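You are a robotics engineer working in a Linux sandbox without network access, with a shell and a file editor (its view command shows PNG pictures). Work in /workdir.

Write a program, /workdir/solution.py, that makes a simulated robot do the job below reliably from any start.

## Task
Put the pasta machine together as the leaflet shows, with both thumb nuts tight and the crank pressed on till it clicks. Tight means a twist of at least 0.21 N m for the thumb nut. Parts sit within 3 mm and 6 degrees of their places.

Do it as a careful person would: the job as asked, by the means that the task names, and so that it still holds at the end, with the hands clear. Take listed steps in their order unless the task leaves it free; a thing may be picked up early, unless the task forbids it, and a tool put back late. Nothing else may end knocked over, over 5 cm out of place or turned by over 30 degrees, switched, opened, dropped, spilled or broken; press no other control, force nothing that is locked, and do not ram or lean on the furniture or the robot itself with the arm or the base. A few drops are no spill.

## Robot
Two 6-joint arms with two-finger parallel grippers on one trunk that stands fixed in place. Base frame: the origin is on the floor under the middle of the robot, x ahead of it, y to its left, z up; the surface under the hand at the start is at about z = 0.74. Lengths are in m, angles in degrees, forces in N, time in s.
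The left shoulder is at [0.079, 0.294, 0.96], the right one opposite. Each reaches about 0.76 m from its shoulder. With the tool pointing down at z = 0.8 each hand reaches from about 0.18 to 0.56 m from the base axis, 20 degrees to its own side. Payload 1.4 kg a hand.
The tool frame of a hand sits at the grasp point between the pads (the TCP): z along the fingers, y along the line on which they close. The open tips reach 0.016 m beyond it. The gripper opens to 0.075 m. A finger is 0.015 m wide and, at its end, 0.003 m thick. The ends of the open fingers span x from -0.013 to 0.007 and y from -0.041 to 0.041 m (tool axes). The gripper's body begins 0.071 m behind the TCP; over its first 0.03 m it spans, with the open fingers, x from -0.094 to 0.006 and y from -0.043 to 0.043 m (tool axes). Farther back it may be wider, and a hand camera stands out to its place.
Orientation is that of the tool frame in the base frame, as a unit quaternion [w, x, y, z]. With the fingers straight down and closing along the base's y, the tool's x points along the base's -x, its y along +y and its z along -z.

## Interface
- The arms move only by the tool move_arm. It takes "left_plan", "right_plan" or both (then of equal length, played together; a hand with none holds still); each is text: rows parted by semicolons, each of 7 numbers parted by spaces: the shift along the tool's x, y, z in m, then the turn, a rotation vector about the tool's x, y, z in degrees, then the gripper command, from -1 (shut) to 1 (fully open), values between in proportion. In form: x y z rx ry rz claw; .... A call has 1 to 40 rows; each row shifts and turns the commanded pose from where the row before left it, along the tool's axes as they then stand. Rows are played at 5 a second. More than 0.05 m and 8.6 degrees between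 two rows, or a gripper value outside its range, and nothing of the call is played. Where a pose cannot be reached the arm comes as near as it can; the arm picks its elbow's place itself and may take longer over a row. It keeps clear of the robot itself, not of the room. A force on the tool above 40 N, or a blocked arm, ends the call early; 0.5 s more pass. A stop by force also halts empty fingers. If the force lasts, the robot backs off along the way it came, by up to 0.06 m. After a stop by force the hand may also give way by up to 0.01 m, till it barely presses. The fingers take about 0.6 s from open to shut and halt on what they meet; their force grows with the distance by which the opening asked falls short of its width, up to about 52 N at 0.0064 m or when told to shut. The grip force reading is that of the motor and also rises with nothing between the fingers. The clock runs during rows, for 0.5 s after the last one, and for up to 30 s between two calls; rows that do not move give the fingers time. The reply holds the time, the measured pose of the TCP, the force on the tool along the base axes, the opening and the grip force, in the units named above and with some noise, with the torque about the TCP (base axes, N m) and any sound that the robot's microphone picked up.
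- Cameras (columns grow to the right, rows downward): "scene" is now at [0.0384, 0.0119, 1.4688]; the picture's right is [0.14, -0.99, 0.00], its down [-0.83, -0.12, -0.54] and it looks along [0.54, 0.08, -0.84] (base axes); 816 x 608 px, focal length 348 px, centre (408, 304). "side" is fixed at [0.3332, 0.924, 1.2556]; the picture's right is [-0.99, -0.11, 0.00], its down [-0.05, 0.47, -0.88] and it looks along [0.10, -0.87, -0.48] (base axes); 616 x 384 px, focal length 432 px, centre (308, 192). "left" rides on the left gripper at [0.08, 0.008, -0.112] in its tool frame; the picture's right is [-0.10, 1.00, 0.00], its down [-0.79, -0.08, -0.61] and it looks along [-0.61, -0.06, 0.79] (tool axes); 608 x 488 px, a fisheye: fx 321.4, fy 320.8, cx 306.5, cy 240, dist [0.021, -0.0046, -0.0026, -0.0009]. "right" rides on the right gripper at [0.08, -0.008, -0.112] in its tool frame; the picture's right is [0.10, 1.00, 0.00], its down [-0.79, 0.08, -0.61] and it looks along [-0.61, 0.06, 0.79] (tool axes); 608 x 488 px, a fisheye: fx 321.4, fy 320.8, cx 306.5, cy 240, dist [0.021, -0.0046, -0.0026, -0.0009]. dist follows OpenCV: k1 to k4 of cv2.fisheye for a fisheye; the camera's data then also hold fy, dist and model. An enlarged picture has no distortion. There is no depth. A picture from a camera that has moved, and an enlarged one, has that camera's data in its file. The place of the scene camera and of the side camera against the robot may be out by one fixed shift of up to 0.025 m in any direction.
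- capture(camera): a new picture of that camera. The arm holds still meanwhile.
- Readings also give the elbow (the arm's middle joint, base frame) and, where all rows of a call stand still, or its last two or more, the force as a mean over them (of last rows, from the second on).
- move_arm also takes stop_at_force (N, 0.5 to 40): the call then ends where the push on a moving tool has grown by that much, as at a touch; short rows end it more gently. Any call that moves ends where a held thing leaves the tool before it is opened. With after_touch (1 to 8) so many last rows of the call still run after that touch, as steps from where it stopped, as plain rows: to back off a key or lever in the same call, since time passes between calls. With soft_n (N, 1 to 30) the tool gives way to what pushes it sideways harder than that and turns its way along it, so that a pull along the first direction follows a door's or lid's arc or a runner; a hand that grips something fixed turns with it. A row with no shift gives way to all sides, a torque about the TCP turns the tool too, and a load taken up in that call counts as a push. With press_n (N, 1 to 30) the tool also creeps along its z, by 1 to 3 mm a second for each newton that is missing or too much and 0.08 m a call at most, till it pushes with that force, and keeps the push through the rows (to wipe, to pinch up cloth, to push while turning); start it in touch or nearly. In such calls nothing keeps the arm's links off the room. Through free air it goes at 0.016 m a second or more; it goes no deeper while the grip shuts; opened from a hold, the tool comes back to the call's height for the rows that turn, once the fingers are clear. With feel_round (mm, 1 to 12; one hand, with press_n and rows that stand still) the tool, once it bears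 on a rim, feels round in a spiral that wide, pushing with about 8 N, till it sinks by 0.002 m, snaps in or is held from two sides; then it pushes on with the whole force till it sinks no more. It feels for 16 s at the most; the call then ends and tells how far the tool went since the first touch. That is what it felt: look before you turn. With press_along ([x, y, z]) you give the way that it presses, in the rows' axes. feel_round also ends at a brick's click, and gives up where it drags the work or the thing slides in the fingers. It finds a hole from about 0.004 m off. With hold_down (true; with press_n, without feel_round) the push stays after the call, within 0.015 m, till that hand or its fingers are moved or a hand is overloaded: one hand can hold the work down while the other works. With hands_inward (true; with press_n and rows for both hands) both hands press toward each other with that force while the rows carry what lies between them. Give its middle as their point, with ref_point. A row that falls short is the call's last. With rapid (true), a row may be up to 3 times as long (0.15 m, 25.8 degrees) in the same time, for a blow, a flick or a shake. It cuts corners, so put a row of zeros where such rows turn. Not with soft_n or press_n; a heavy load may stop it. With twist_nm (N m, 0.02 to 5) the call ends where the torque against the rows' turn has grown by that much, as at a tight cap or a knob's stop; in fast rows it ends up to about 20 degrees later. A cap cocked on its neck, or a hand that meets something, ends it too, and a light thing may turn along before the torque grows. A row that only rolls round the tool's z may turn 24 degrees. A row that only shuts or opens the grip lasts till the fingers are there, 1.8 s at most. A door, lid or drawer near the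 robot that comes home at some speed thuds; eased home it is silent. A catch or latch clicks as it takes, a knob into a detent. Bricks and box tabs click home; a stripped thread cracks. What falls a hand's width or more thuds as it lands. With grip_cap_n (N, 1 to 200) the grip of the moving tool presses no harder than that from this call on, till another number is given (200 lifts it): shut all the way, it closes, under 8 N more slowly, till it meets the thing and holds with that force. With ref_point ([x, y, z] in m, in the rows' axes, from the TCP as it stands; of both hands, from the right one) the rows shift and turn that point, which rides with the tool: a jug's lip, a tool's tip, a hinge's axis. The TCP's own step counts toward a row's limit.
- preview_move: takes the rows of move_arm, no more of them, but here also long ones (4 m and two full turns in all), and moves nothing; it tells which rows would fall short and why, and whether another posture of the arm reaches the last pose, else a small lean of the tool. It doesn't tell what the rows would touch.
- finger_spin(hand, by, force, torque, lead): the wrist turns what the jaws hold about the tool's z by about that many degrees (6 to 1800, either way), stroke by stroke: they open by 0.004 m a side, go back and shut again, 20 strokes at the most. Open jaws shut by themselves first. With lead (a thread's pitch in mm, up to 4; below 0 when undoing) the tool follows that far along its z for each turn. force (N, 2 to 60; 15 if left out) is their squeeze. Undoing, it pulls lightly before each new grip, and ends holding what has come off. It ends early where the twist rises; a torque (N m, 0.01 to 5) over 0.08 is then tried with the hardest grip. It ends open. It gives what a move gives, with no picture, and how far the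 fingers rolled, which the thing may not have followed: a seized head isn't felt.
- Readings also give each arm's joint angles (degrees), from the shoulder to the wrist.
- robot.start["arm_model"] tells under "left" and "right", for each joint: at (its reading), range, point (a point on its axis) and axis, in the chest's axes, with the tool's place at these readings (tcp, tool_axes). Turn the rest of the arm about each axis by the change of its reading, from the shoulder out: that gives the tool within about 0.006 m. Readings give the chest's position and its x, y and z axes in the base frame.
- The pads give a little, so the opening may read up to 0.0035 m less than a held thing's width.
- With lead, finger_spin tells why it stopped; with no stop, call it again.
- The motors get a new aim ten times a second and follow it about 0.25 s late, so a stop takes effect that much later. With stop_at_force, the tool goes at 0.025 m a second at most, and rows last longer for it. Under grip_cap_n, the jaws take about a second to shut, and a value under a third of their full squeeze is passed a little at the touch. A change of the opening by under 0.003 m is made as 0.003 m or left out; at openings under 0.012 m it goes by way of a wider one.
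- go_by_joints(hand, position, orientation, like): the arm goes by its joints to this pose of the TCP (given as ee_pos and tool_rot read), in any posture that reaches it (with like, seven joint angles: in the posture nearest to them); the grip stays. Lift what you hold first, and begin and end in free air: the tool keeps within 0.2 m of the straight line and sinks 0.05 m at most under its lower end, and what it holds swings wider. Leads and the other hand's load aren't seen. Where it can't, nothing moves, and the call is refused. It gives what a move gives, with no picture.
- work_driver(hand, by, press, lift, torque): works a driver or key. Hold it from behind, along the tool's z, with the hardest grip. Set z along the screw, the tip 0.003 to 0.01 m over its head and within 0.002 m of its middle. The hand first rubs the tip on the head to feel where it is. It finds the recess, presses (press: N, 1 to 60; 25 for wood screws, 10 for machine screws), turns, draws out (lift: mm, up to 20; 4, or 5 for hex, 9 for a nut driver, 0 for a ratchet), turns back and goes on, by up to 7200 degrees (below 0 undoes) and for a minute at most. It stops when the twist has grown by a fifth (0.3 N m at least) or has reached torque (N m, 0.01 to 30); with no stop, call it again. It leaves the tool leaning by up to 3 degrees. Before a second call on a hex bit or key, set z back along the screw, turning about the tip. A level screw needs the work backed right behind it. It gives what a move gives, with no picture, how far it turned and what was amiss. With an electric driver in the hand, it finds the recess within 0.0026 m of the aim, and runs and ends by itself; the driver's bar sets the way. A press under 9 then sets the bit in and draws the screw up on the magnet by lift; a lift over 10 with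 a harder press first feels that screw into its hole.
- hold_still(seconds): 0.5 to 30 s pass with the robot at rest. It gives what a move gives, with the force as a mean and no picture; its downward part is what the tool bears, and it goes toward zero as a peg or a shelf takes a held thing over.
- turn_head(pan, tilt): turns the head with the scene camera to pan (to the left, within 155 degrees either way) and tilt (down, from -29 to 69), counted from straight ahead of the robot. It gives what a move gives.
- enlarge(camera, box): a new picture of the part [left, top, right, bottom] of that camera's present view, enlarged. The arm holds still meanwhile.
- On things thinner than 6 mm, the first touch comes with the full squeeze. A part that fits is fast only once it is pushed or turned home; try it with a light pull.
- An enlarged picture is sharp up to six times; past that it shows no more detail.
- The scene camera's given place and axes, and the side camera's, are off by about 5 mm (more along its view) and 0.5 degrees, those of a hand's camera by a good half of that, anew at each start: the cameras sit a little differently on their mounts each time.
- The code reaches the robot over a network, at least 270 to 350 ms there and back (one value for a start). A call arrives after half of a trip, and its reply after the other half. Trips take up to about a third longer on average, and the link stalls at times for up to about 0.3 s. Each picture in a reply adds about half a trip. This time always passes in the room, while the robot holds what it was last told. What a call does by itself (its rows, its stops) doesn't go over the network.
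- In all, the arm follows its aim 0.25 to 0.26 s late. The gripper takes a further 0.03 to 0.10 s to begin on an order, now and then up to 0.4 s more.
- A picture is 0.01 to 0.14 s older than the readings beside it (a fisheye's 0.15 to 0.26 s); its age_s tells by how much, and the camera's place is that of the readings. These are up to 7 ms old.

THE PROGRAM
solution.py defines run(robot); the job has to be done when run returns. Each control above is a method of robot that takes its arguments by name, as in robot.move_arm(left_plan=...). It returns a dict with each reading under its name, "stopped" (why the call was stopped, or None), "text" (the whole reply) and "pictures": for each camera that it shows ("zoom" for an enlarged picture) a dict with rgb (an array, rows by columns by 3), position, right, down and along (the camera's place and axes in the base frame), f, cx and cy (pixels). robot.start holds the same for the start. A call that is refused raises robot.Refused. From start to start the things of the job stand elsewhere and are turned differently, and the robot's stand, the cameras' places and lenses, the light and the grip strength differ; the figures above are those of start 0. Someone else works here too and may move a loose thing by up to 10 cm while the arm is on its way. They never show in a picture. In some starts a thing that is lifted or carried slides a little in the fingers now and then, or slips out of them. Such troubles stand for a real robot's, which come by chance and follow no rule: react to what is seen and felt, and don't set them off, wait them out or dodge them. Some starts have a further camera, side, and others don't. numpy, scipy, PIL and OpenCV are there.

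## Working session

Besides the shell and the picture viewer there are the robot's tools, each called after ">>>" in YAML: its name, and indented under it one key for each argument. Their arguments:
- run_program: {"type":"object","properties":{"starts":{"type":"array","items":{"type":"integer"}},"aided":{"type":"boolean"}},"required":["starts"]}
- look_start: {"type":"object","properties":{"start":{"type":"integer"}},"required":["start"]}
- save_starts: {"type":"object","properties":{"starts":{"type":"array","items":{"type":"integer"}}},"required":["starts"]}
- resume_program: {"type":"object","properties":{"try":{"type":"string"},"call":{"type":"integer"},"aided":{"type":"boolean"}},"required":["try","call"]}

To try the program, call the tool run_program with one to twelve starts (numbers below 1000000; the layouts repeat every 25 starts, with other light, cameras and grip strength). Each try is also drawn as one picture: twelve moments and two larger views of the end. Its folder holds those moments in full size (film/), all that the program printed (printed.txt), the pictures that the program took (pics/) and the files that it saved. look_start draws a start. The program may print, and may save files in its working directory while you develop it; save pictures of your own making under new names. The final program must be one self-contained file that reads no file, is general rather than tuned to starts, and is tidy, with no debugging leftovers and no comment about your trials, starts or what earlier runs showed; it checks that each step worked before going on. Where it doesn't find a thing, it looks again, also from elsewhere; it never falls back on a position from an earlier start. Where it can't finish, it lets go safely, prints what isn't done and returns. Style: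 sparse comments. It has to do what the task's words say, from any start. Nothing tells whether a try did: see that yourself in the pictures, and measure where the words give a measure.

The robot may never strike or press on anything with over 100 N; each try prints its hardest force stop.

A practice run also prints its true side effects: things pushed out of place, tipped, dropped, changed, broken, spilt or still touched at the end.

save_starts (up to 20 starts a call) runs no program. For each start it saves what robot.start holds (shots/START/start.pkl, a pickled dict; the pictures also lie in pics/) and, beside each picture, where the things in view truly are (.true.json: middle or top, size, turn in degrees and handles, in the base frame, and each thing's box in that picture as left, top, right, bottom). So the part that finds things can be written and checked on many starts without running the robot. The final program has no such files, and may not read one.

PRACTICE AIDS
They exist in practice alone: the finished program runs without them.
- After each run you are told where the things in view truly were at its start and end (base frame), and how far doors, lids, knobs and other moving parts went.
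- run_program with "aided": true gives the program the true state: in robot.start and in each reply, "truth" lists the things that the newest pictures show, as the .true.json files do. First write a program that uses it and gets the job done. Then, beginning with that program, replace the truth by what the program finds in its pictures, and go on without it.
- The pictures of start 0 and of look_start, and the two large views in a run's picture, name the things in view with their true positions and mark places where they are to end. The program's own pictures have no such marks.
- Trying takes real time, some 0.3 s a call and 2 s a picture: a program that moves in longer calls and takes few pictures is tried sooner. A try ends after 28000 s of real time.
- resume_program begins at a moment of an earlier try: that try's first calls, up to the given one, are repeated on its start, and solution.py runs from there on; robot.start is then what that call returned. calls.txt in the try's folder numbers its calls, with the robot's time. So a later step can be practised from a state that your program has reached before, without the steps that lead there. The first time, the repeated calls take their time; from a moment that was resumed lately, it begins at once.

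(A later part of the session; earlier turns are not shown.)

```bash
cd /workdir; ls; ls runs | tail -5; wc -l src/*.py dev/*.py
```

```text
data
dev
pics
runs
shots
solution.py
src
start0
tmp
015_start0
015_start23
015_start4
016_start0
016_start4
    98 src/00_math.py
   183 src/10_shape.py
   106 src/15_parts.py
   266 src/20_vision.py
   135 src/25_search.py
    63 src/30_kin.py
    67 src/35_hand.py
   192 src/40_arm.py
   181 src/50_scene.py
    77 src/60_grips.py
   152 src/65_plan.py
   112 src/67_stand.py
   150 src/70_moves.py
   158 src/75_hands.py
    36 dev/armerr.py
    21 dev/backlash.py
    87 dev/base0.py
    15 dev/bench.py
    10 dev/build.py
     9 dev/cams.py
    27 dev/colours.py
    39 dev/exp0.py
    75 dev/fakesim.py
    12 dev/fit3.py
    10 dev/fit4.py
    21 dev/fit_finger.py
    22 dev/fit_frame.py
    24 dev/fit_frame2.py
    28 dev/fitparts.py
    47 dev/harness.py
    70 dev/lib.py
     4 dev/m1.py
    15 dev/maps.py
    41 dev/models.py
    11 dev/mont.py
    87 dev/old_vision.py
    18 dev/plot.py
    17 dev/rect.py
     9 dev/see.py
    28 dev/shapefit.py
    12 dev/t_bench.py
     6 dev/t_crop.py
     2 dev/t_grips.py
    35 dev/t_parts.py
    15 dev/t_plan.py
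    19 dev/t_scene.py
     7 dev/t_stand.py
  2819 total
```

```bash
cd /workdir; cat src/00_math.py src/10_shape.py src/15_parts.py
```

```text
"""Assembles the pasta machine: rollers, gears, blocks, keepers, nuts, feed table, guard, crank."""
import copy
import itertools
from collections import namedtuple

import cv2
import numpy as np
from scipy.optimize import least_squares
from scipy.sparse import coo_matrix, csgraph
from scipy.spatial.transform import Rotation

MM = 0.001
X, Y, Z = np.eye(3)
TABLE_Z = 0.74
MAT_Z = 0.749


# ---------------------------------------------------------------- rigid motions

def unit(v):
    v = np.asarray(v, float)
    return v / (np.linalg.norm(v, axis=-1, keepdims=True) + 1e-12)


def norm(v):
    return float(np.linalg.norm(v))


def expm(w):
    return cv2.Rodrigues(np.asarray(w, float))[0]


def logm(R):
    return Rotation.from_matrix(R[:3, :3]).as_rotvec()


def pose(R=np.eye(3), p=(0, 0, 0)):
    M = np.eye(4)
    M[:3, :3], M[:3, 3] = R[:3, :3], p
    return M


def shift(*p):
    return pose(p=p if len(p) == 3 else p[0])


def turn(axis, degrees, about=np.zeros(3)):
    R = expm(unit(axis) * np.radians(degrees))
    return pose(R, about - R @ about)


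def inv(M):
    return pose(M[:3, :3].T, -M[:3, :3].T @ M[:3, 3])


def apply(M, points):
    return np.asarray(points) @ M[:3, :3].T + M[:3, 3]


def twist(v):
    return pose(expm(v[3:6]), v[:3])


def untwist(M):
    return np.r_[M[:3, 3], logm(M)]


def angle(a, b):
    return float(np.degrees(np.arccos(np.clip(unit(a) @ unit(b), -1, 1))))


def gap(A, B):
    """Distance and angle between two poses."""
    return norm(A[:3, 3] - B[:3, 3]), np.degrees(norm(logm(A[:3, :3].T @ B[:3, :3])))


def swing(a, b):
    """The least rotation that takes direction a to direction b."""
    axis = np.cross(a, b)
    if norm(axis) < 1e-9:
        axis = np.cross(a, [0.3, 0.5, 0.8])
    return turn(axis, angle(a, b))


def blend(A, B, t):
    return pose(A[:3, :3] @ expm(t * logm(A[:3, :3].T @ B[:3, :3])), A[:3, 3] + t * (B[:3, 3] - A[:3, 3]))


def heading(v):
    return float(np.degrees(np.arctan2(v[1], v[0])))


def wrap(degrees):
    return (degrees + 180) % 360 - 180


def ramp(v, low, high):
    return np.clip((v - low) / (high - low), 0, 1)
# ---------------------------------------------------------------- solids

RED, BRASS, BLACK, STEEL, WOOD, CREAM, WHITE, HOLE, MAT, HAND, OTHER = range(11)


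class Box:
    def __init__(self, xs, ys, zs, material, fillet=0.8):
        self.lo, self.hi = np.sort(np.array([xs, ys, zs], float) * MM, axis=1).T
        self.material, self.fillet = material, fillet * MM

    def cast(self, eye, rays):
        a, b = (self.lo - eye) / rays, (self.hi - eye) / rays
        near = np.minimum(a, b)
        t = near.max(1)
        return np.where((t < np.maximum(a, b).min(1)) & (t > 0), t, np.inf), np.eye(3)[near.argmax(1)]

    def distance(self, points):
        d = np.maximum(self.lo - points, points - self.hi)
        return np.linalg.norm(np.maximum(d, 0), axis=1) + np.minimum(d.max(1), 0)

    def edges(self, eye, spacing):
        lo, hi, r = self.lo, self.hi, self.fillet
        for k, (si, sj) in itertools.product(range(3), itertools.product((-1, 1), repeat=2)):
            i, j = (k + 1) % 3, (k + 2) % 3
            p = np.zeros(3)
            p[i], p[j] = (hi if si > 0 else lo)[i], (hi if sj > 0 else lo)[j]
            u, v = si * (eye[i] - p[i]), sj * (eye[j] - p[j])
            length = hi[k] - lo[k] - 2 * r
            if (u < 0 and v < 0) or length < spacing / 2:
                continue
            out = (0.707, 0.707) if u > 0 and v > 0 else np.abs([v, u]) / np.hypot(u, v)
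            p[i] += si * r * (out[0] - 1)
            p[j] += sj * r * (out[1] - 1)
            n = int(np.ceil(length / spacing))
            points = np.tile(p, (n, 1))
            points[:, k] = lo[k] + r + length * (np.arange(n) + 0.5) / n
            yield points, np.tile(np.eye(3)[k], (n, 1))

    def skin(self, spacing):
        axes = [np.linspace(a, b, int((b - a) / spacing) + 2) for a, b in zip(self.lo, self.hi)]
        points = np.stack(np.meshgrid(*axes), -1).reshape(-1, 3)
        return points[self.distance(points) > -1e-7]


class Rod:
    """A cylinder or cone along axis k; centre gives the two other coordinates in cyclic order."""

    def __init__(self, k, centre, span, radius, material, rims=(True, True)):
        self.k, self.i, self.j = k, (k + 1) % 3, (k + 2) % 3
        self.centre, self.span = np.array(centre, float) * MM, np.array(span, float) * MM
        self.radii = np.broadcast_to(radius, 2) * MM
        self.slope = (self.radii[1] - self.radii[0]) / (self.span[1] - self.span[0])
        self.material, self.rims = material, rims
        self.order = [self.i, self.j, k]
        self.back = np.argsort(self.order)
        r = self.radii.max()
        self.lo = np.r_[self.centre - r, self.span[0]][self.back]
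        self.hi = np.r_[self.centre + r, self.span[1]][self.back]

    def local(self, points):
        return points[..., self.order] - np.r_[self.centre, 0]

    def at(self, phi, s):
        r = self.radii[0] + self.slope * (s - self.span[0])
        phi, s, r = np.broadcast_arrays(phi, s, r)
        points = np.stack([self.centre[0] + r * np.cos(phi), self.centre[1] + r * np.sin(phi), s], -1)
        return points[..., self.back]

    def cast(self, eye, rays):
        o, d, m = self.local(eye), rays[:, self.order], self.slope
        r = self.radii[0] + m * (o[2] - self.span[0])
        a = d[:, 0] ** 2 + d[:, 1] ** 2 - (m * d[:, 2]) ** 2
        b = d[:, 0] * o[0] + d[:, 1] * o[1] - r * m * d[:, 2]
        root = b * b - a * (o[0] ** 2 + o[1] ** 2 - r * r)
        t = (-b - np.sqrt(np.maximum(root, 0))) / a
        p = o + t[:, None] * d
        t = np.where((root > 0) & (t > 0) & (p[:, 2] > self.span[0]) & (p[:, 2] < self.span[1]), t, np.inf)
        normal = unit(np.c_[unit(p[:, :2]), np.full(len(t), -m)])
        if not self.span[0] < o[2] < self.span[1]:
            end = int(o[2] > self.span[0])
            cap = (self.span[end] - o[2]) / d[:, 2]
            p = o + cap[:, None] * d
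            on = (cap > 0) & (np.hypot(p[:, 0], p[:, 1]) < self.radii[end])
            t[on], normal[on] = cap[on], Z
        return t, normal[:, self.back]

    def distance(self, points):
        p = self.local(points)
        u = np.hypot(p[:, 0], p[:, 1]) - np.interp(p[:, 2], self.span, self.radii)
        v = np.maximum(self.span[0] - p[:, 2], p[:, 2] - self.span[1])
        return np.hypot(np.maximum(u, 0), np.maximum(v, 0)) + np.minimum(np.maximum(u, v), 0)

    def edges(self, eye, spacing):
        for s, r, drawn in zip(self.span, self.radii, self.rims):
            if drawn:
                phi = np.linspace(0, 2 * np.pi, max(10, int(7 * r / spacing)), endpoint=False)
                yield self.at(phi, s), np.c_[-np.sin(phi), np.cos(phi), 0 * phi][:, self.back]
        o = self.local(eye)
        ratio = (self.radii[0] + self.slope * (o[2] - self.span[0])) / max(np.hypot(o[0], o[1]), 1e-9)
        n = int(round((self.span[1] - self.span[0]) / spacing))
        if abs(ratio) < 1 and n and self.material != HOLE:
            for side in (-1, 1):
                phi = np.arctan2(o[1], o[0]) + side * np.arccos(ratio)
                a, b = self.at(phi, self.span)
                yield a + np.outer((np.arange(n) + 0.5) / n, b - a), np.tile(unit(b - a), (n, 1))

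    def skin(self, spacing):
        phi = np.linspace(0, 2 * np.pi, max(8, 4 * int(1.6 * self.radii.max() / spacing + 1)), endpoint=False)
        s = np.linspace(*self.span, int((self.span[1] - self.span[0]) / spacing) + 2)
        return self.at(phi[:, None], s[None]).reshape(-1, 3)


class Taper:
    """The solid between two rectangles, each given as (xs, ys, z)."""

    def __init__(self, first, second, material):
        self.vertices = np.array([[(xs[i], ys[j], z) for i, j in ((0, 0), (1, 0), (1, 1), (0, 1))]
                                  for xs, ys, z in (first, second)], float) * MM
        a, b = self.vertices
        self.lines = [(ring[i - 1], ring[i]) for ring in (a, b) for i in range(4)] + list(zip(a, b))
        faces = [(a[0], a[1], a[2]), (b[0], b[1], b[2])] + [(a[i - 1], a[i], b[i]) for i in range(4)]
        normals = unit([np.cross(q - p, r - p) for p, q, r in faces])
        offsets = (normals * [p for p, _, _ in faces]).sum(1)
        sign = np.sign(offsets - normals @ self.vertices.mean((0, 1)))
        self.normals, self.offsets = normals * sign[:, None], offsets * sign
        self.lo, self.hi, self.material = self.vertices.min((0, 1)), self.vertices.max((0, 1)), material

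    def cast(self, eye, rays):
        slope = rays @ self.normals.T
        t = (self.offsets - self.normals @ eye) / np.where(slope == 0, 1e-12, slope)
        enter, leave = np.where(slope < 0, t, -np.inf), np.where(slope < 0, np.inf, t).min(1)
        t = enter.max(1)
        return np.where((t < leave) & (t > 0), t, np.inf), self.normals[enter.argmax(1)]

    def distance(self, points):
        return np.maximum((points @ self.normals.T - self.offsets).max(1), Box.distance(self, points))

    def edges(self, eye, spacing):
        for a, b in self.lines:
            n = int(np.ceil(norm(b - a) / spacing))
            yield a + np.outer((np.arange(n) + 0.5) / n, b - a), np.tile(unit(b - a), (n, 1))

    def skin(self, spacing):
        rings = np.linspace(*self.vertices, int((self.hi[2] - self.lo[2]) / spacing) + 2)
        return np.vstack([np.linspace(ring[i - 1], ring[i], int(norm(ring[i] - ring[i - 1]) / spacing) + 1,
                                      endpoint=False) for ring in rings for i in range(4)])


class Shape:
    def __init__(self, solids, roughness=0.0):
        self.solids, self.roughness = solids, roughness * MM
        self.lo, self.hi = np.min([s.lo for s in solids], 0), np.max([s.hi for s in solids], 0)
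        self.bound = Box(*np.c_[self.lo, self.hi] / MM + [-0.5, 0.5], OTHER)
        self.corners = np.array(list(itertools.product(*zip(self.lo, self.hi))))
        self.middle, self.size = (self.lo + self.hi) / 2, norm(self.hi - self.lo)
        self.girth, self.skins = np.sort(self.hi - self.lo)[1], {}

    def cast(self, eye, rays):
        """Depth, normal and material where each ray first meets the shape."""
        depth, normal, material = np.full(len(rays), np.inf), np.zeros_like(rays), np.full(len(rays), OTHER)
        rays = np.where(np.abs(rays) < 1e-9, 1e-9, rays)
        inside = self.bound.distance(eye[None])[0] < 0
        index = np.flatnonzero(np.isfinite(self.bound.cast(eye, rays)[0]) | inside)
        rays = rays[index]
        for solid in self.solids if len(index) else ():
            t, n = solid.cast(eye, rays)
            nearer = t < depth[index]
            hit = index[nearer]
            depth[hit], normal[hit], material[hit] = t[nearer], n[nearer], solid.material
        return depth, normal, material

    def distance(self, points):
        return np.min([s.distance(points) for s in self.solids if s.material != HOLE], 0)

    def edges(self, eye, spacing):
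        points, tangents = zip(*(e for s in self.solids for e in s.edges(eye, spacing)))
        return np.vstack(points), np.vstack(tangents)

    def skin(self, spacing=4 * MM):
        if spacing not in self.skins:
            points = np.vstack([s.skin(spacing) for s in self.solids if s.material != HOLE])
            self.skins[spacing] = points[self.distance(points) > -0.3 * MM]
        return self.skins[spacing]
# ---------------------------------------------------------------- the machine's parts (mm)

SIDES = (-1, 1)
PLATES, MID_Y, SLOTS = (-51.2, 81.2), -18.5, (-54.5, 17.5)
PLATE_TOP, STUD_TOP, LOW_AXLE, HIGH_AXLE = 132.5, 166, 79.3, 109.7


def frame_shape():
    solids = [Box((-115, 115), (-93.5, 93.5), (0, 12), RED, 2), Box((-30.3, 60.3), (-90.7, -74.5), (12, 12.2), WHITE, 0)]
    for x in PLATES:
        xs = (x - 6, x + 6)
        solids += [Box(xs, MID_Y + np.array([-60, 60]), (11, 73.3), RED, 0.6),
                   Rod(2, (x, MID_Y), (PLATE_TOP, STUD_TOP), 3, STEEL)]
        solids += [Box(xs, MID_Y + np.array(ys), (72.3, PLATE_TOP), RED)
                   for ys in ((-60, -42.4), (-29.6, 29.6), (42.4, 60))]
    for s in SIDES:
        post, dowel = (15 + 35 * s, 78), (-104.6, MID_Y + 40 * s)
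        solids += [Rod(2, post, (12, 82), 7, STEEL), Rod(2, post, (82, 92), 3.8, STEEL),
                   Rod(2, dowel, (12, 23.3), 4, STEEL, (True, False)), Rod(2, dowel, (23.3, 24.8), (4, 2.5), STEEL)]
    return Shape(solids)


def roller_shape(material, end=90.6, *extra):
    return Shape([Rod(0, (0, 0), (-59, 59), 15.2, material), Rod(0, (0, 0), (-90.6, end), 6, STEEL), *extra])


def bore(k, centre, span, radius):
    return Rod(k, centre, (span[0] - 0.05, span[1] + 0.05), radius, HOLE)


SHAPES = {
    "frame": frame_shape(),
    "grooved roller": roller_shape(BRASS),
    "smooth roller": roller_shape(STEEL),
    "drive roller": roller_shape(STEEL, 81.6, Rod(0, (0, 0), (81.6, 103.5), 5.7, BLACK)),
    "gear": Shape([Rod(0, (0, 0), (-7, 7), 15.7, CREAM), bore(0, (0, 0), (-7, 7), 7.4)], 0.4),
    "block": Shape([Box((-9.5, 9.5), (-11, 11), (0, 12), BRASS, 0.5),
                    Box((-5.75, 5.75), (-5.9, 5.9), (-16.5, 0), BRASS, 0.5),
                    *(Box((6.6 * s, 9.6 * s), (-11, 11), (-4.8, 0), BRASS, 0.5) for s in SIDES)]),
    "keeper": Shape([Box((-13.5, 13.5), (-52.8, 52.8), (0, 10), BLACK), bore(2, (0, 0), (0, 10), 3.66),
                     *(Box((10.3 * s, 13.5 * s), (-52.8, 52.8), (-4, 0), BLACK, 0.5) for s in SIDES)]),
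    "nut": Shape([Rod(2, (0, 0), (4.8, 16.8), 13.6, STEEL), Rod(2, (0, 0), (0, 4.8), 7.7, STEEL, (True, False)),
                  bore(2, (0, 0), (0, 16.8), 3.1)], 0.25),
    "feed table": Shape([Box((-56.1, 56.1), (-24.1, 24.1), (0, 12), WOOD),
                         *(bore(2, (35 * s, 0), (0, 12), 4.4) for s in SIDES)]),
    "guard": Shape([Box((0, 3.7), (-60.3, 60.3), (0, 118.5), RED), Box((0, 24.2), (-60.3, 60.3), (114.8, 118.5), RED),
                    Box((-21.7, 0), (-60.3, 60.3), (0, 5.7), RED), Box((0.4, 17.1), (-6.5, 6.5), (118.5, 140), BLACK, 2),
                    *(Box((0, 24.2), (56.6 * s, 60.3 * s), (0, 118.5), RED) for s in SIDES),
                    *(bore(2, (-12.5, 40 * s), (0, 5.7), 4.4) for s in SIDES)]),
    "crank": Shape([Rod(0, (0, 0), (0, 20.3), 10.9, STEEL), bore(0, (0, 0), (0, 2), 7.5),
                    Box((20.3, 25), (-11, 11), (-52, 0), STEEL),
                    *(Rod(0, (0, z), (20.3, 25), 11, STEEL) for z in (0, -52)),
                    Rod(0, (0, -52), (25, 29), (8, 11), BLACK, (False, False)),
                    Rod(0, (0, -52), (29, 63), 11, BLACK, (False, False)),
                    Rod(0, (0, -52), (63, 67), (11, 7), BLACK, (False, True))]),
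    "mat": Shape([Box((-170, 170), (-135, 135), (0, 9), MAT, 1)], 1),
    "leaflet": Shape([Box((0, 3), (-210, 210), (0, 300), WHITE)], 2),
    "stand": Shape([Box((-80, 162), (-432, 432), (795, 859), OTHER), Rod(2, (0, 0), (600, 795), 75, OTHER)]),
}


class Kind:
    """A sort of part: its colour, the ways it can lie, and the turns that leave it looking the same."""

    def __init__(self, name, colour, rests, axis=Z, order=1, flips=None):
        self.name, self.shape, self.colour, self.rests = name, SHAPES[name], colour, rests
        self.axis, self.round = axis, order > 2
        self.girth = np.sort(self.shape.hi - self.shape.lo)[1 if name != "crank" else 0]
        self.lift = 4.8 * MM * ("roller" in name)
        self.turns = [turn(axis, 360 * i / order) for i in range(order)]
        if flips is not None:
            self.turns += [turn(flips, 180) @ S for S in self.turns]
        self.turns = np.array(self.turns)

    def attitudes(self, step):
        """The distinct ways to lie on a table, turned about the vertical by steps."""
        for rest in self.rests:
            up = rest[2, :3]
            alike = sum(angle(S[:3, :3] @ up, up) < 1 for S in self.turns)
            for yaw in np.arange(0, 360 / alike, step):
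                yield turn(Z, yaw) @ rest

    def nearest(self, M, like):
        """Of the poses that look the same as M, the one nearest to a given one."""
        options = M @ self.turns
        M = options[np.argmax((options[:, :3, :3] * like[:3, :3]).sum((1, 2)))]
        if self.round:
            M = pose(swing(like[:3, :3] @ self.axis, M[:3, :3] @ self.axis) @ like, M[:3, 3])
        return M


UPRIGHT = np.eye(4)
KINDS = {kind.name: kind for kind in (
    Kind("frame", RED, [UPRIGHT]),
    Kind("leaflet", WHITE, [turn(Y, 29)]),
    Kind("guard", RED, [UPRIGHT, turn(Y, 90), turn(Y, -100)]),
    Kind("grooved roller", BRASS, [UPRIGHT], X, 24, Z),
    Kind("feed table", WOOD, [UPRIGHT], Z, 2),
    Kind("drive roller", STEEL, [UPRIGHT], X, 24),
    Kind("smooth roller", STEEL, [UPRIGHT], X, 24, Z),
    Kind("keeper", BLACK, [UPRIGHT], Z, 2),
    Kind("crank", STEEL, [turn(X, 90), turn(X, -90)]),
    Kind("block", BRASS, [UPRIGHT, turn(Y, 90), turn(X, 90), turn(X, 180)], Z, 2),
    Kind("gear", CREAM, [UPRIGHT, turn(Y, 90)], X, 24, Z),
    Kind("nut", STEEL, [UPRIGHT, turn(X, 90)], Z, 24),
)}
```

```bash
cd /workdir; cat src/20_vision.py src/25_search.py
```

```text
# ---------------------------------------------------------------- pictures

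COLOURED = (RED, BRASS, BLACK, STEEL)


def likeness(colours, material):
    """How well colours, taken relative to that of the mats, suit a material."""
    red, green, blue = np.moveaxis(np.log(colours + 0.05), -1, 0)
    pink, warm = red + blue - 2 * green, red - blue
    if material == RED:
        return ramp(pink, 0.3, 0.6) * ramp(warm, 0.1, 0.4)
    if material == BRASS:
        return ramp(-pink, 0.05, 0.3) * ramp(warm, 0.15, 0.4)
    if material == BLACK:
        return ramp(-green, 0.4, 0.9) * ramp(-warm, -0.6, -0.3)
    if material == WOOD:
        return ramp(green, 0.15, 0.45) * ramp(warm, 0.15, 0.35) * ramp(-np.abs(pink + 0.08), -0.3, -0.15)
    if material == CREAM:
        return ramp(-np.abs(warm - 0.22), -0.24, -0.14) * ramp(-np.abs(pink - 0.01), -0.18, -0.1) * ramp(green, -0.5, 0.7)
    if material == MAT:
        return ramp(green - red, -0.16, -0.06) * ramp(-np.abs(blue - green), -0.25, -0.12) * ramp(-np.abs(green), -0.8, -0.4)
    if material == WHITE:
        return ramp(green, 0.15, 0.45) * ramp(-np.abs(warm - 0.1), -0.45, -0.25)
    return ramp(-np.abs(pink - 0.22), -0.2, -0.12) * ramp(-np.abs(warm - 0.03), -0.35, -0.2)


class View:
    """One picture with its lens; pose has the columns right, down, along and position."""

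    def __init__(self, picture, white=np.ones(3)):
        self.image = cv2.GaussianBlur(picture["rgb"].astype(np.float32), (0, 0), 0.7)
        self.focal = np.array([picture["f"], picture.get("fy", picture["f"])])
        self.centre = np.array([picture["cx"], picture["cy"]]) - 0.5
        self.dist = picture["dist"] if picture.get("model") == "fisheye" else None
        u, _, vt = np.linalg.svd(np.c_[picture["right"], picture["down"], picture["along"]])
        self.pose = pose(u @ vt, picture["position"])
        self.white = np.float32(white)
        self.noise = 1.5 + 1.5 * float(np.median(np.abs(np.diff(self.image[::4], axis=1)).sum(2)))
        self.cache = {}

    def placed(self, M):
        view = copy.copy(self)
        view.pose = M
        return view

    def halved(self, times):
        if times <= 0:
            return self
        if "half" not in self.cache:
            view = self.cache["half"] = copy.copy(self)
            view.image, view.focal, view.centre = cv2.pyrDown(self.image), self.focal / 2, self.centre / 2
            view.cache = {}
        return self.cache["half"].placed(self.pose).halved(times - 1)

    def cropped(self, pixel, half):
        view = copy.copy(self)
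        left, top = np.clip(pixel - half, 0, np.array(self.image.shape[1::-1]) - 32).astype(int)
        right, bottom = np.maximum(pixel + half, 32).astype(int)
        view.image = self.image[top:bottom, left:right].copy()
        view.centre, view.cache = self.centre - (left, top), {}
        return view

    def scale(self, point):
        return self.focal[0] / max(norm(point - self.pose[:3, 3]), 0.08)

    def bend(self, t):
        return t * np.polyval([*self.dist[::-1], 1], t * t)

    def project(self, points):
        if self.dist is None:
            return points[:, :2] / np.maximum(points[:, 2:], 1e-4) * self.focal + self.centre
        r = np.hypot(points[:, 0], points[:, 1]) + 1e-12
        t = np.minimum(np.arctan2(r, points[:, 2]), 1.4)
        return points[:, :2] * (self.bend(t) / r)[:, None] * self.focal + self.centre

    def pixels(self, points):
        return self.project((np.atleast_2d(points) - self.pose[:3, 3]) @ self.pose[:3, :3])

    def rays(self, pixels):
        p = (np.atleast_2d(pixels) - self.centre) / self.focal
        if self.dist is None:
            return unit(np.c_[p, np.ones(len(p))]) @ self.pose[:3, :3].T
        grid = np.linspace(0, 1.4, 400)
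        t = np.interp(np.hypot(p[:, 0], p[:, 1]), self.bend(grid), grid)
        return np.c_[unit(p) * np.sin(t)[:, None], np.cos(t)] @ self.pose[:3, :3].T

    def on_plane(self, pixels, z):
        rays = self.rays(pixels)
        return self.pose[:3, 3] + rays * ((z - self.pose[2, 3]) / np.minimum(rays[:, 2:], -0.01))

    def shows(self, pixels, margin=3):
        ok = np.all((pixels > margin) & (pixels < np.array(self.image.shape[1::-1]) - 1 - margin), axis=-1)
        return ok & (np.linalg.norm((pixels - self.centre) / self.focal, axis=-1) < (9 if self.dist is None else 1.03))

    def colours(self, pixels):
        maps = pixels.reshape(len(pixels), -1, 2).astype(np.float32)
        found = cv2.remap(self.image, maps, None, cv2.INTER_LINEAR, borderMode=cv2.BORDER_REPLICATE)
        return found.reshape(*pixels.shape[:-1], 3)

    def like(self, material):
        if material not in self.cache:
            self.cache[material] = likeness(self.image / self.white, material)
        return self.cache[material]

    def ridges(self):
        """How much of an edge there is near each pixel, for eight directions of its normal."""
        if "ridges" not in self.cache:
            gx, gy = (cv2.Sobel(self.image, cv2.CV_32F, a, 1 - a, scale=0.25) for a in (1, 0))
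            xx, yy, xy = ((a * b).sum(2) for a, b in ((gx, gx), (gy, gy), (gx, gy)))
            layers = []
            for phi in np.arange(8) * np.pi / 4:
                lead = np.maximum((xx - yy) * np.float32(np.cos(phi)) + xy * np.float32(2 * np.sin(phi)), 0)
                layer = (lead / (xx + yy + 1e-3)) ** 2 * lead / (lead + np.float32((4 * self.noise) ** 2))
                layers.append((layer + cv2.dilate(layer, np.ones((3, 3), np.uint8))) / 2)
            self.cache["ridges"] = np.array(layers)
        return self.cache["ridges"]


def trace(bodies, eye, rays):
    """What rays meet first among bodies, each given as (shape, pose)."""
    depth, normal = np.full(len(rays), np.inf), np.zeros_like(rays)
    material, owner = np.full(len(rays), OTHER), np.full(len(rays), -1)
    for index, (shape, M) in enumerate(bodies):
        t, n, m = shape.cast(apply(inv(M), eye), rays @ M[:3, :3])
        nearer = t < depth
        depth[nearer], normal[nearer], material[nearer], owner[nearer] = t[nearer], n[nearer], m[nearer], index
    return depth, normal, material, owner


Outline = namedtuple("Outline", "points pixels normals materials weights")


def outline(view, shape, M, others=(), step=5):
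    """The visible edges of a shape at pose M, with the material on either side of each."""
    eye, scale = view.pose[:3, 3], view.scale(apply(M, shape.middle))
    points, tangents = shape.edges(apply(inv(M), eye), np.clip(step / scale, shape.size / 70, shape.size / 12))
    seen = apply(M, points)
    pixels = view.pixels(seen)
    along = view.pixels(apply(M, points + 1e-4 * tangents)) - pixels
    length = np.linalg.norm(along, axis=1) / (1e-4 * scale)
    keep = view.shows(pixels) & (length > 0.2)
    points, pixels, distance = points[keep], pixels[keep], np.linalg.norm(seen[keep] - eye, axis=1)
    normals = unit(along[keep] @ [[0, 1], [-1, 0]])
    reach = normals * ((0.6 * MM + shape.size / 300) * view.focal[0] / distance)[:, None]
    found = trace([(shape, M), *others], eye, view.rays(np.vstack([pixels - reach, pixels + reach])))
    depth, normal, material, owner = (a.reshape(2, len(points), *a.shape[1:]) for a in found)
    behind = np.minimum(depth - distance, 1)
    own = (owner == 0) & (np.abs(behind) < 7 * MM)
    contrast = material[0] != material[1]
    crease = (np.abs((normal[0] * normal[1]).sum(1)) < 0.8) | (np.abs(behind[0] - behind[1]) > 7 * MM)
    weights = np.minimum(length[keep], 1) * np.where(contrast, 1, np.where(material[0] == BLACK, 0.15, 0.5))
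    keep = own.any(0) & (own | (behind > -2 * MM)).all(0) & (contrast | crease)
    return Outline(points[keep], pixels[keep], normals[keep], material.T[keep], weights[keep])


# ---------------------------------------------------------------- fitting shapes to pictures

def peaks(profiles):
    a, b, c = profiles[:, :-2], profiles[:, 1:-1], profiles[:, 2:]
    peak = (b > a) & (b >= c)
    return peak, np.where(peak, 0.5 * (a - c) / np.minimum(a - 2 * b + c, -1e-6), 0)


def sides(line):
    """For each telling material, the outline points that border it, and on which side it lies."""
    for material in COLOURED:
        sign = np.diff((line.materials == material).astype(int), axis=1)[:, 0]
        rows = np.flatnonzero(sign * (line.materials.min(1) == material))
        if len(rows):
            yield material, rows, sign[rows]


def edge_candidates(view, line, reach):
    """Offsets along each outline point's normal at which an edge lies, and how well each suits."""
    steps = np.arange(-reach - 3, reach + 4)
    pixels = line.pixels[:, None] + steps[None, :, None] * line.normals[:, None]
    aside = 1.5 * (line.normals @ [[0, -1], [1, 0]])[:, None]
    left, middle, right = (view.colours(pixels + k * aside) for k in (-1, 0, 1))
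    colours = (left + middle + right) / 3
    slope = np.linalg.norm(colours[:, 3:-1] - colours[:, 1:-3], axis=2)
    across = np.linalg.norm(right - left, axis=2)[:, 3:-3] / 1.5
    peak, offsets = peaks(slope)
    power = slope[:, 1:-1] ** 2
    suits = peak * power / (power + (3 * view.noise) ** 2) * (power / (power + across ** 2 + 1e-6)) ** 2
    for material, rows, sign in sides(line):
        like = likeness(colours[rows] / view.white, material)
        rise = sign[:, None] * (like[:, 4:] + like[:, 3:-1] - like[:, 1:-3] - like[:, :-4]) / 2
        peak, finer = peaks(rise)
        rise = rise[:, 1:-1]
        plain, tinted = suits[rows] * np.clip(0.35 + 0.9 * rise, 0.1, 1), 0.7 * peak * np.maximum(rise, 0) ** 2
        tinted *= cv2.dilate(plain, np.ones((1, 5), np.uint8)) < 0.6
        suits[rows], offsets[rows] = np.maximum(plain, tinted), np.where(tinted > plain, finer, offsets[rows])
    return steps[3:-3] + offsets, suits


def nudged(M, middle, step):
    centre, R = apply(M, middle), expm(step[3:])
    return pose(R, centre + step[:3] - R @ centre) @ M


Fit = namedtuple("Fit", "pose support evidence information")


def fit(view, shape, M, spread, others=(), blur=2 * MM, finest=0.2 * MM, anchor=None):
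    """Draws a shape onto the picture's edges; spread (3 x mm, 3 x degrees) says how far it may lie from anchor."""
    anchor = M if anchor is None else anchor
    prior = np.diag((np.array(spread) * ([MM] * 3 + [np.pi / 180] * 3)) ** -2.0)
    scale = view.scale(apply(M, shape.middle))
    finest = max(finest, shape.roughness, 0.9 / scale)
    stages = np.geomspace(max(blur, finest), finest, 2 + int(1.5 * np.log2(max(blur / finest, 1))))
    for width in stages:
        level = max(0, int(np.log2(width * scale / 1.2)))
        small, sigma = view.halved(level), width * scale / 2 ** level
        line = outline(small, shape, M, others)
        if len(line.points) < 8:
            return Fit(M, 0.0, 0.0, prior * 0)
        offsets, suits = edge_candidates(small, line, int(3 * sigma) + 2)
        J = np.stack([((small.pixels(apply(nudged(M, shape.middle, 1e-5 * e), line.points)) - line.pixels)
                       * line.normals).sum(1) / 1e-5 for e in np.eye(6)], 1)
        away = np.r_[apply(M, shape.middle) - apply(anchor, shape.middle), logm(M @ inv(anchor))]
        step = np.zeros(6)
        for _ in range(6):
            shares = suits * np.exp(-0.5 * ((offsets - (J @ step)[:, None]) / sigma) ** 2)
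            total = shares.sum(1)
            weights = 0.3 * line.weights * total / (total + 0.15) / sigma ** 2
            information = J.T @ (J * weights[:, None])
            aims = (shares * offsets).sum(1) / (total + 1e-9)
            step = np.linalg.solve(information + prior, J.T @ (weights * aims) - prior @ away)
        M = nudged(M, shape.middle, step)
    support = float(np.average(shares.max(1), weights=line.weights))
    return Fit(M, support, (support - 0.25) * np.sqrt(line.weights.sum()), information)


def slide(view, shape, M, reach, others=(), grain=None):
    """The best place for a shape within reach of M, by shifts in the picture alone, and its score."""
    centre = apply(M, shape.middle)
    small = view.halved(int(round(np.log2((grain or min(shape.size / 45, shape.girth / 12)) * view.scale(centre)))))
    line = outline(small, shape, M, others, step=2.5)
    if len(line.points) < 8:
        return M, 0.0
    n = int(reach * small.scale(centre)) + 1
    moves = np.mgrid[-n:n + 1, -n:n + 1].reshape(2, -1).T
    moves = moves[np.hypot(*moves.T) <= n]
    height, width = small.image.shape[:2]

    def under(layer, pixels, first=0):
        x, y = np.round(pixels).astype(np.int32).T
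        index = (first * height + y) * width + x
        return layer.take(index[None] + (moves[:, 1] * width + moves[:, 0])[:, None], mode="clip")

    bins = np.round(np.arctan2(line.normals[:, 1], line.normals[:, 0]) * 8 / np.pi).astype(np.int32) % 8
    suits = under(small.ridges(), line.pixels, bins)
    for material, rows, sign in sides(line):
        inward = 1.4 * sign[:, None] * line.normals[rows]
        rise = np.subtract(*(under(small.like(material), line.pixels[rows] + k * inward) for k in (1, -1)))
        suits[:, rows] = np.maximum(suits[:, rows] * np.clip(0.35 + 0.9 * rise, 0.1, 1), 0.8 * rise)
    scores = suits @ line.weights / line.weights.sum()
    ray = small.rays(small.pixels(centre) + moves[scores.argmax()])[0]
    eye = view.pose[:3, 3]
    return shift(eye + ray * norm(centre - eye) - centre) @ M, float(scores.max())


def refine(view, shape, M, spread, others=(), reach=8 * MM, blur=1.5 * MM):
    """Fits a shape from where it is expected and from the best place nearby, and keeps the better."""
    starts = (M, slide(view, shape, M, reach, others)[0])
    return max((fit(view, shape, start, spread, others, blur, anchor=M) for start in starts), key=lambda f: f.evidence)
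# ---------------------------------------------------------------- searching a picture

def covered(view, bodies, margin=0):
    mask = np.zeros(view.image.shape[:2], np.uint8)
    for shape, M in bodies:
        for solid in shape.solids:
            corners = view.pixels(apply(M, list(itertools.product(*zip(solid.lo - margin, solid.hi + margin)))))
            if np.abs(corners).max() < 2e4:
                cv2.fillConvexPoly(mask, cv2.convexHull(np.round(corners).astype(np.int32)), 1)
    return mask


def seeds(view, kind, region, known, count):
    """The pixels within a region of the table that look most like a part of this kind."""
    size = kind.shape.size
    ring = view.pixels(np.c_[region, np.full(len(region), MAT_Z)])
    scale = view.scale(view.on_plane(np.array(view.image.shape[1::-1]) / 2, MAT_Z)[0])
    level = max(0, int(round(np.log2(size * scale / 45))))
    small, width = view.halved(level), size * scale / 2 ** level
    free = cv2.fillPoly(np.zeros(small.image.shape[:2], np.uint8), [np.int32(ring.clip(-2e4, 2e4) / 2 ** level)], 1)
    free = np.float32(free > covered(small, known, MM))
    like, girth = small.like(kind.colour), kind.girth * width / size
    field = (cv2.GaussianBlur(like * free, (0, 0), girth / 3) - 0.8 * cv2.GaussianBlur(like, (0, 0), girth)) * free
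    for _ in range(count):
        _, value, _, peak = cv2.minMaxLoc(field)
        if value < 0.03:
            return
        cv2.circle(field, peak, int(girth) + 1, 0, -1)
        yield np.array(peak) * 2.0 ** level


def lying(kind, R, xy, floor):
    """The pose of a part that lies turned by R with its middle over xy."""
    skin = apply(R, kind.shape.skin() - kind.shape.middle)
    return shift(*xy, floor + kind.lift - skin[:, 2].min()) @ R @ shift(-kind.shape.middle)


def lying_at(view, kind, R, pixel, floor):
    height = apply(lying(kind, R, (0, 0), 0), kind.shape.middle)[2]
    xy = view.on_plane(pixel, MAT_Z + height)[0, :2]
    return lying(kind, R, view.on_plane(pixel, floor(xy) + height)[0, :2], floor(xy))


def agreement(view, shape, M, others):
    """How well the colours inside a shape's outline suit its materials."""
    points = apply(M, shape.skin(shape.size / 16))
    pixels = view.pixels(points + 0.1 * (apply(M, shape.middle) - points))
    pixels = pixels[view.shows(pixels)]
    _, _, material, owner = trace([(shape, M), *others], view.pose[:3, 3], view.rays(pixels))
    mine = (owner == 0) & (material != HOLE)
    if mine.sum() < 0.35 * len(points):
        return 0.0
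    colours, material = view.colours(pixels[mine]) / view.white, material[mine]
    return float(np.mean([likeness(colours[material == m], m).mean() for m in set(material)]))


def overlaps(shape, M, bodies):
    skin = apply(M, shape.skin())
    return any(np.mean(other.distance(apply(inv(N), skin)) < 0.5 * MM) > 0.15 for other, N in bodies)


def identify(view, kind, pixel, floor, others, tilt=8):
    """The pose that best explains the picture round a pixel, with its merit."""
    shape, trials = kind.shape, []
    view, ray = view.cropped(pixel, 1.1 * shape.size * view.scale(view.on_plane(pixel, MAT_Z)[0]) + 20), view.rays(pixel)
    pixel = view.pixels(view.pose[:3, 3] + ray)[0]
    near = [(s, M) for s, M in others if norm(view.pixels(apply(M, s.middle))[0] - pixel)
            < 0.6 * (s.size + shape.size) * view.scale(apply(M, s.middle))]
    for R in kind.attitudes(6 if shape.size > 4 * kind.girth else 12):
        M, score = slide(view, shape, lying_at(view, kind, R, pixel, floor), 0.35 * shape.size, near)
        trials.append((score, R, M))
    trials.sort(key=lambda trial: -trial[0])
    trials = trials[:3] + [next(t for t in trials if angle(t[1][2, :3], rest[2, :3]) < 1) for rest in kind.rests]
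    best = (0.0, None)
    for _, R, M in {trial[0]: trial for trial in trials}.values():
        M = lying_at(view, kind, R, view.pixels(apply(M, shape.middle))[0], floor)
        found = fit(view, shape, M, (30, 30, 3, tilt, tilt, 15), near, blur=shape.size / 35, finest=shape.size / 300)
        merit = found.support * (0.2 + 0.8 * agreement(view, shape, found.pose, near))
        if merit > best[0] and not overlaps(shape, found.pose, near):
            best = (merit, found.pose)
    return best


def search(view, kind, count, region, floor, known, tilt=8):
    """Poses for parts of a kind, the best first, each with its merit."""
    found, kept = [], []
    for pixel in seeds(view, kind, region, known, 3 * count + 7):
        sure = [(kind.shape, M) for merit, M in kept if merit > 0.45]
        if len(sure) >= count:
            break
        if trace(sure, view.pose[:3, 3], view.rays(pixel))[3][0] >= 0:
            continue
        found.append(identify(view, kind, pixel, floor, known, tilt))
        kept = []
        for merit, M in sorted((f for f in found if f[0] > 0), key=lambda f: -f[0]):
            if not overlaps(kind.shape, M, [(kind.shape, other) for _, other in kept]):
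                kept.append((merit, M))
    return kept


def plan_view(view, centre, half, grain, hidden):
    """Points of a grid on the mats' level, the colour at each, and whether it can be seen."""
    axis = np.arange(-half, half, grain)
    points = np.stack(np.meshgrid(centre[0] + axis, centre[1] + axis, [MAT_Z]), -1)[:, :, 0]
    pixels = view.pixels(points.reshape(-1, 3)).reshape(*points.shape[:2], 2)
    blocked = cv2.remap(covered(view, hidden), pixels.astype(np.float32), None, cv2.INTER_NEAREST)
    return points, view.colours(pixels), view.shows(pixels) & (blocked == 0)


def mat_colour(view, centre, hidden):
    """The mats are the least red stretch of the table."""
    _, colours, seen = plan_view(view, centre, 0.5, 0.01, hidden)
    colours = colours[seen] + 3
    colours = colours[np.abs(np.log(colours[:, 1] / np.median(colours[:, 1])) - 0.1) < 0.5]
    order = np.argsort(colours[:, 0] * np.maximum(1, colours[:, 2] / colours[:, 1]) ** 3 / colours[:, 1])
    return np.float32(np.median(colours[order[:len(order) // 12]], 0) - 3)


def find_mats(view, centre, hidden):
    grain, shape = 4 * MM, SHAPES["mat"]
    points, colours, seen = plan_view(view, centre, 0.75, grain, hidden)
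    like = np.float32(np.where(seen, likeness(colours / view.white, MAT), 0.4))
    offsets = np.stack(np.meshgrid(*[np.arange(-62, 63) * grain] * 2), -1)
    scores = []
    for yaw in range(0, 180, 3):
        out = (np.abs(offsets @ turn(Z, yaw)[:2, :2]) - shape.hi[:2]).max(-1)
        inside, rim, band = out < 0, (out < 0) & (out > -0.016), (out > 0) & (out < 0.016)
        scores.append(cv2.filter2D(like, -1, np.float32(inside / inside.sum() + rim / rim.sum() - 2 * band / band.sum())))
    best, mats = np.max(scores, 0) * (np.linalg.norm(points[..., :2] - centre, axis=-1) < 0.55), []
    for _ in range(2):
        peak = np.unravel_index(best.argmax(), best.shape)
        M = pose(turn(Z, 3 * np.argmax([s[peak] for s in scores])), (*points[peak][:2], TABLE_Z))
        mats.append((float(best[peak]), fit(view, shape, M, (4, 4, 2, 0.5, 0.5, 2), hidden, blur=4 * MM).pose))
        best[np.linalg.norm(points - points[peak], axis=-1) < 0.3] = 0
    return mats
```

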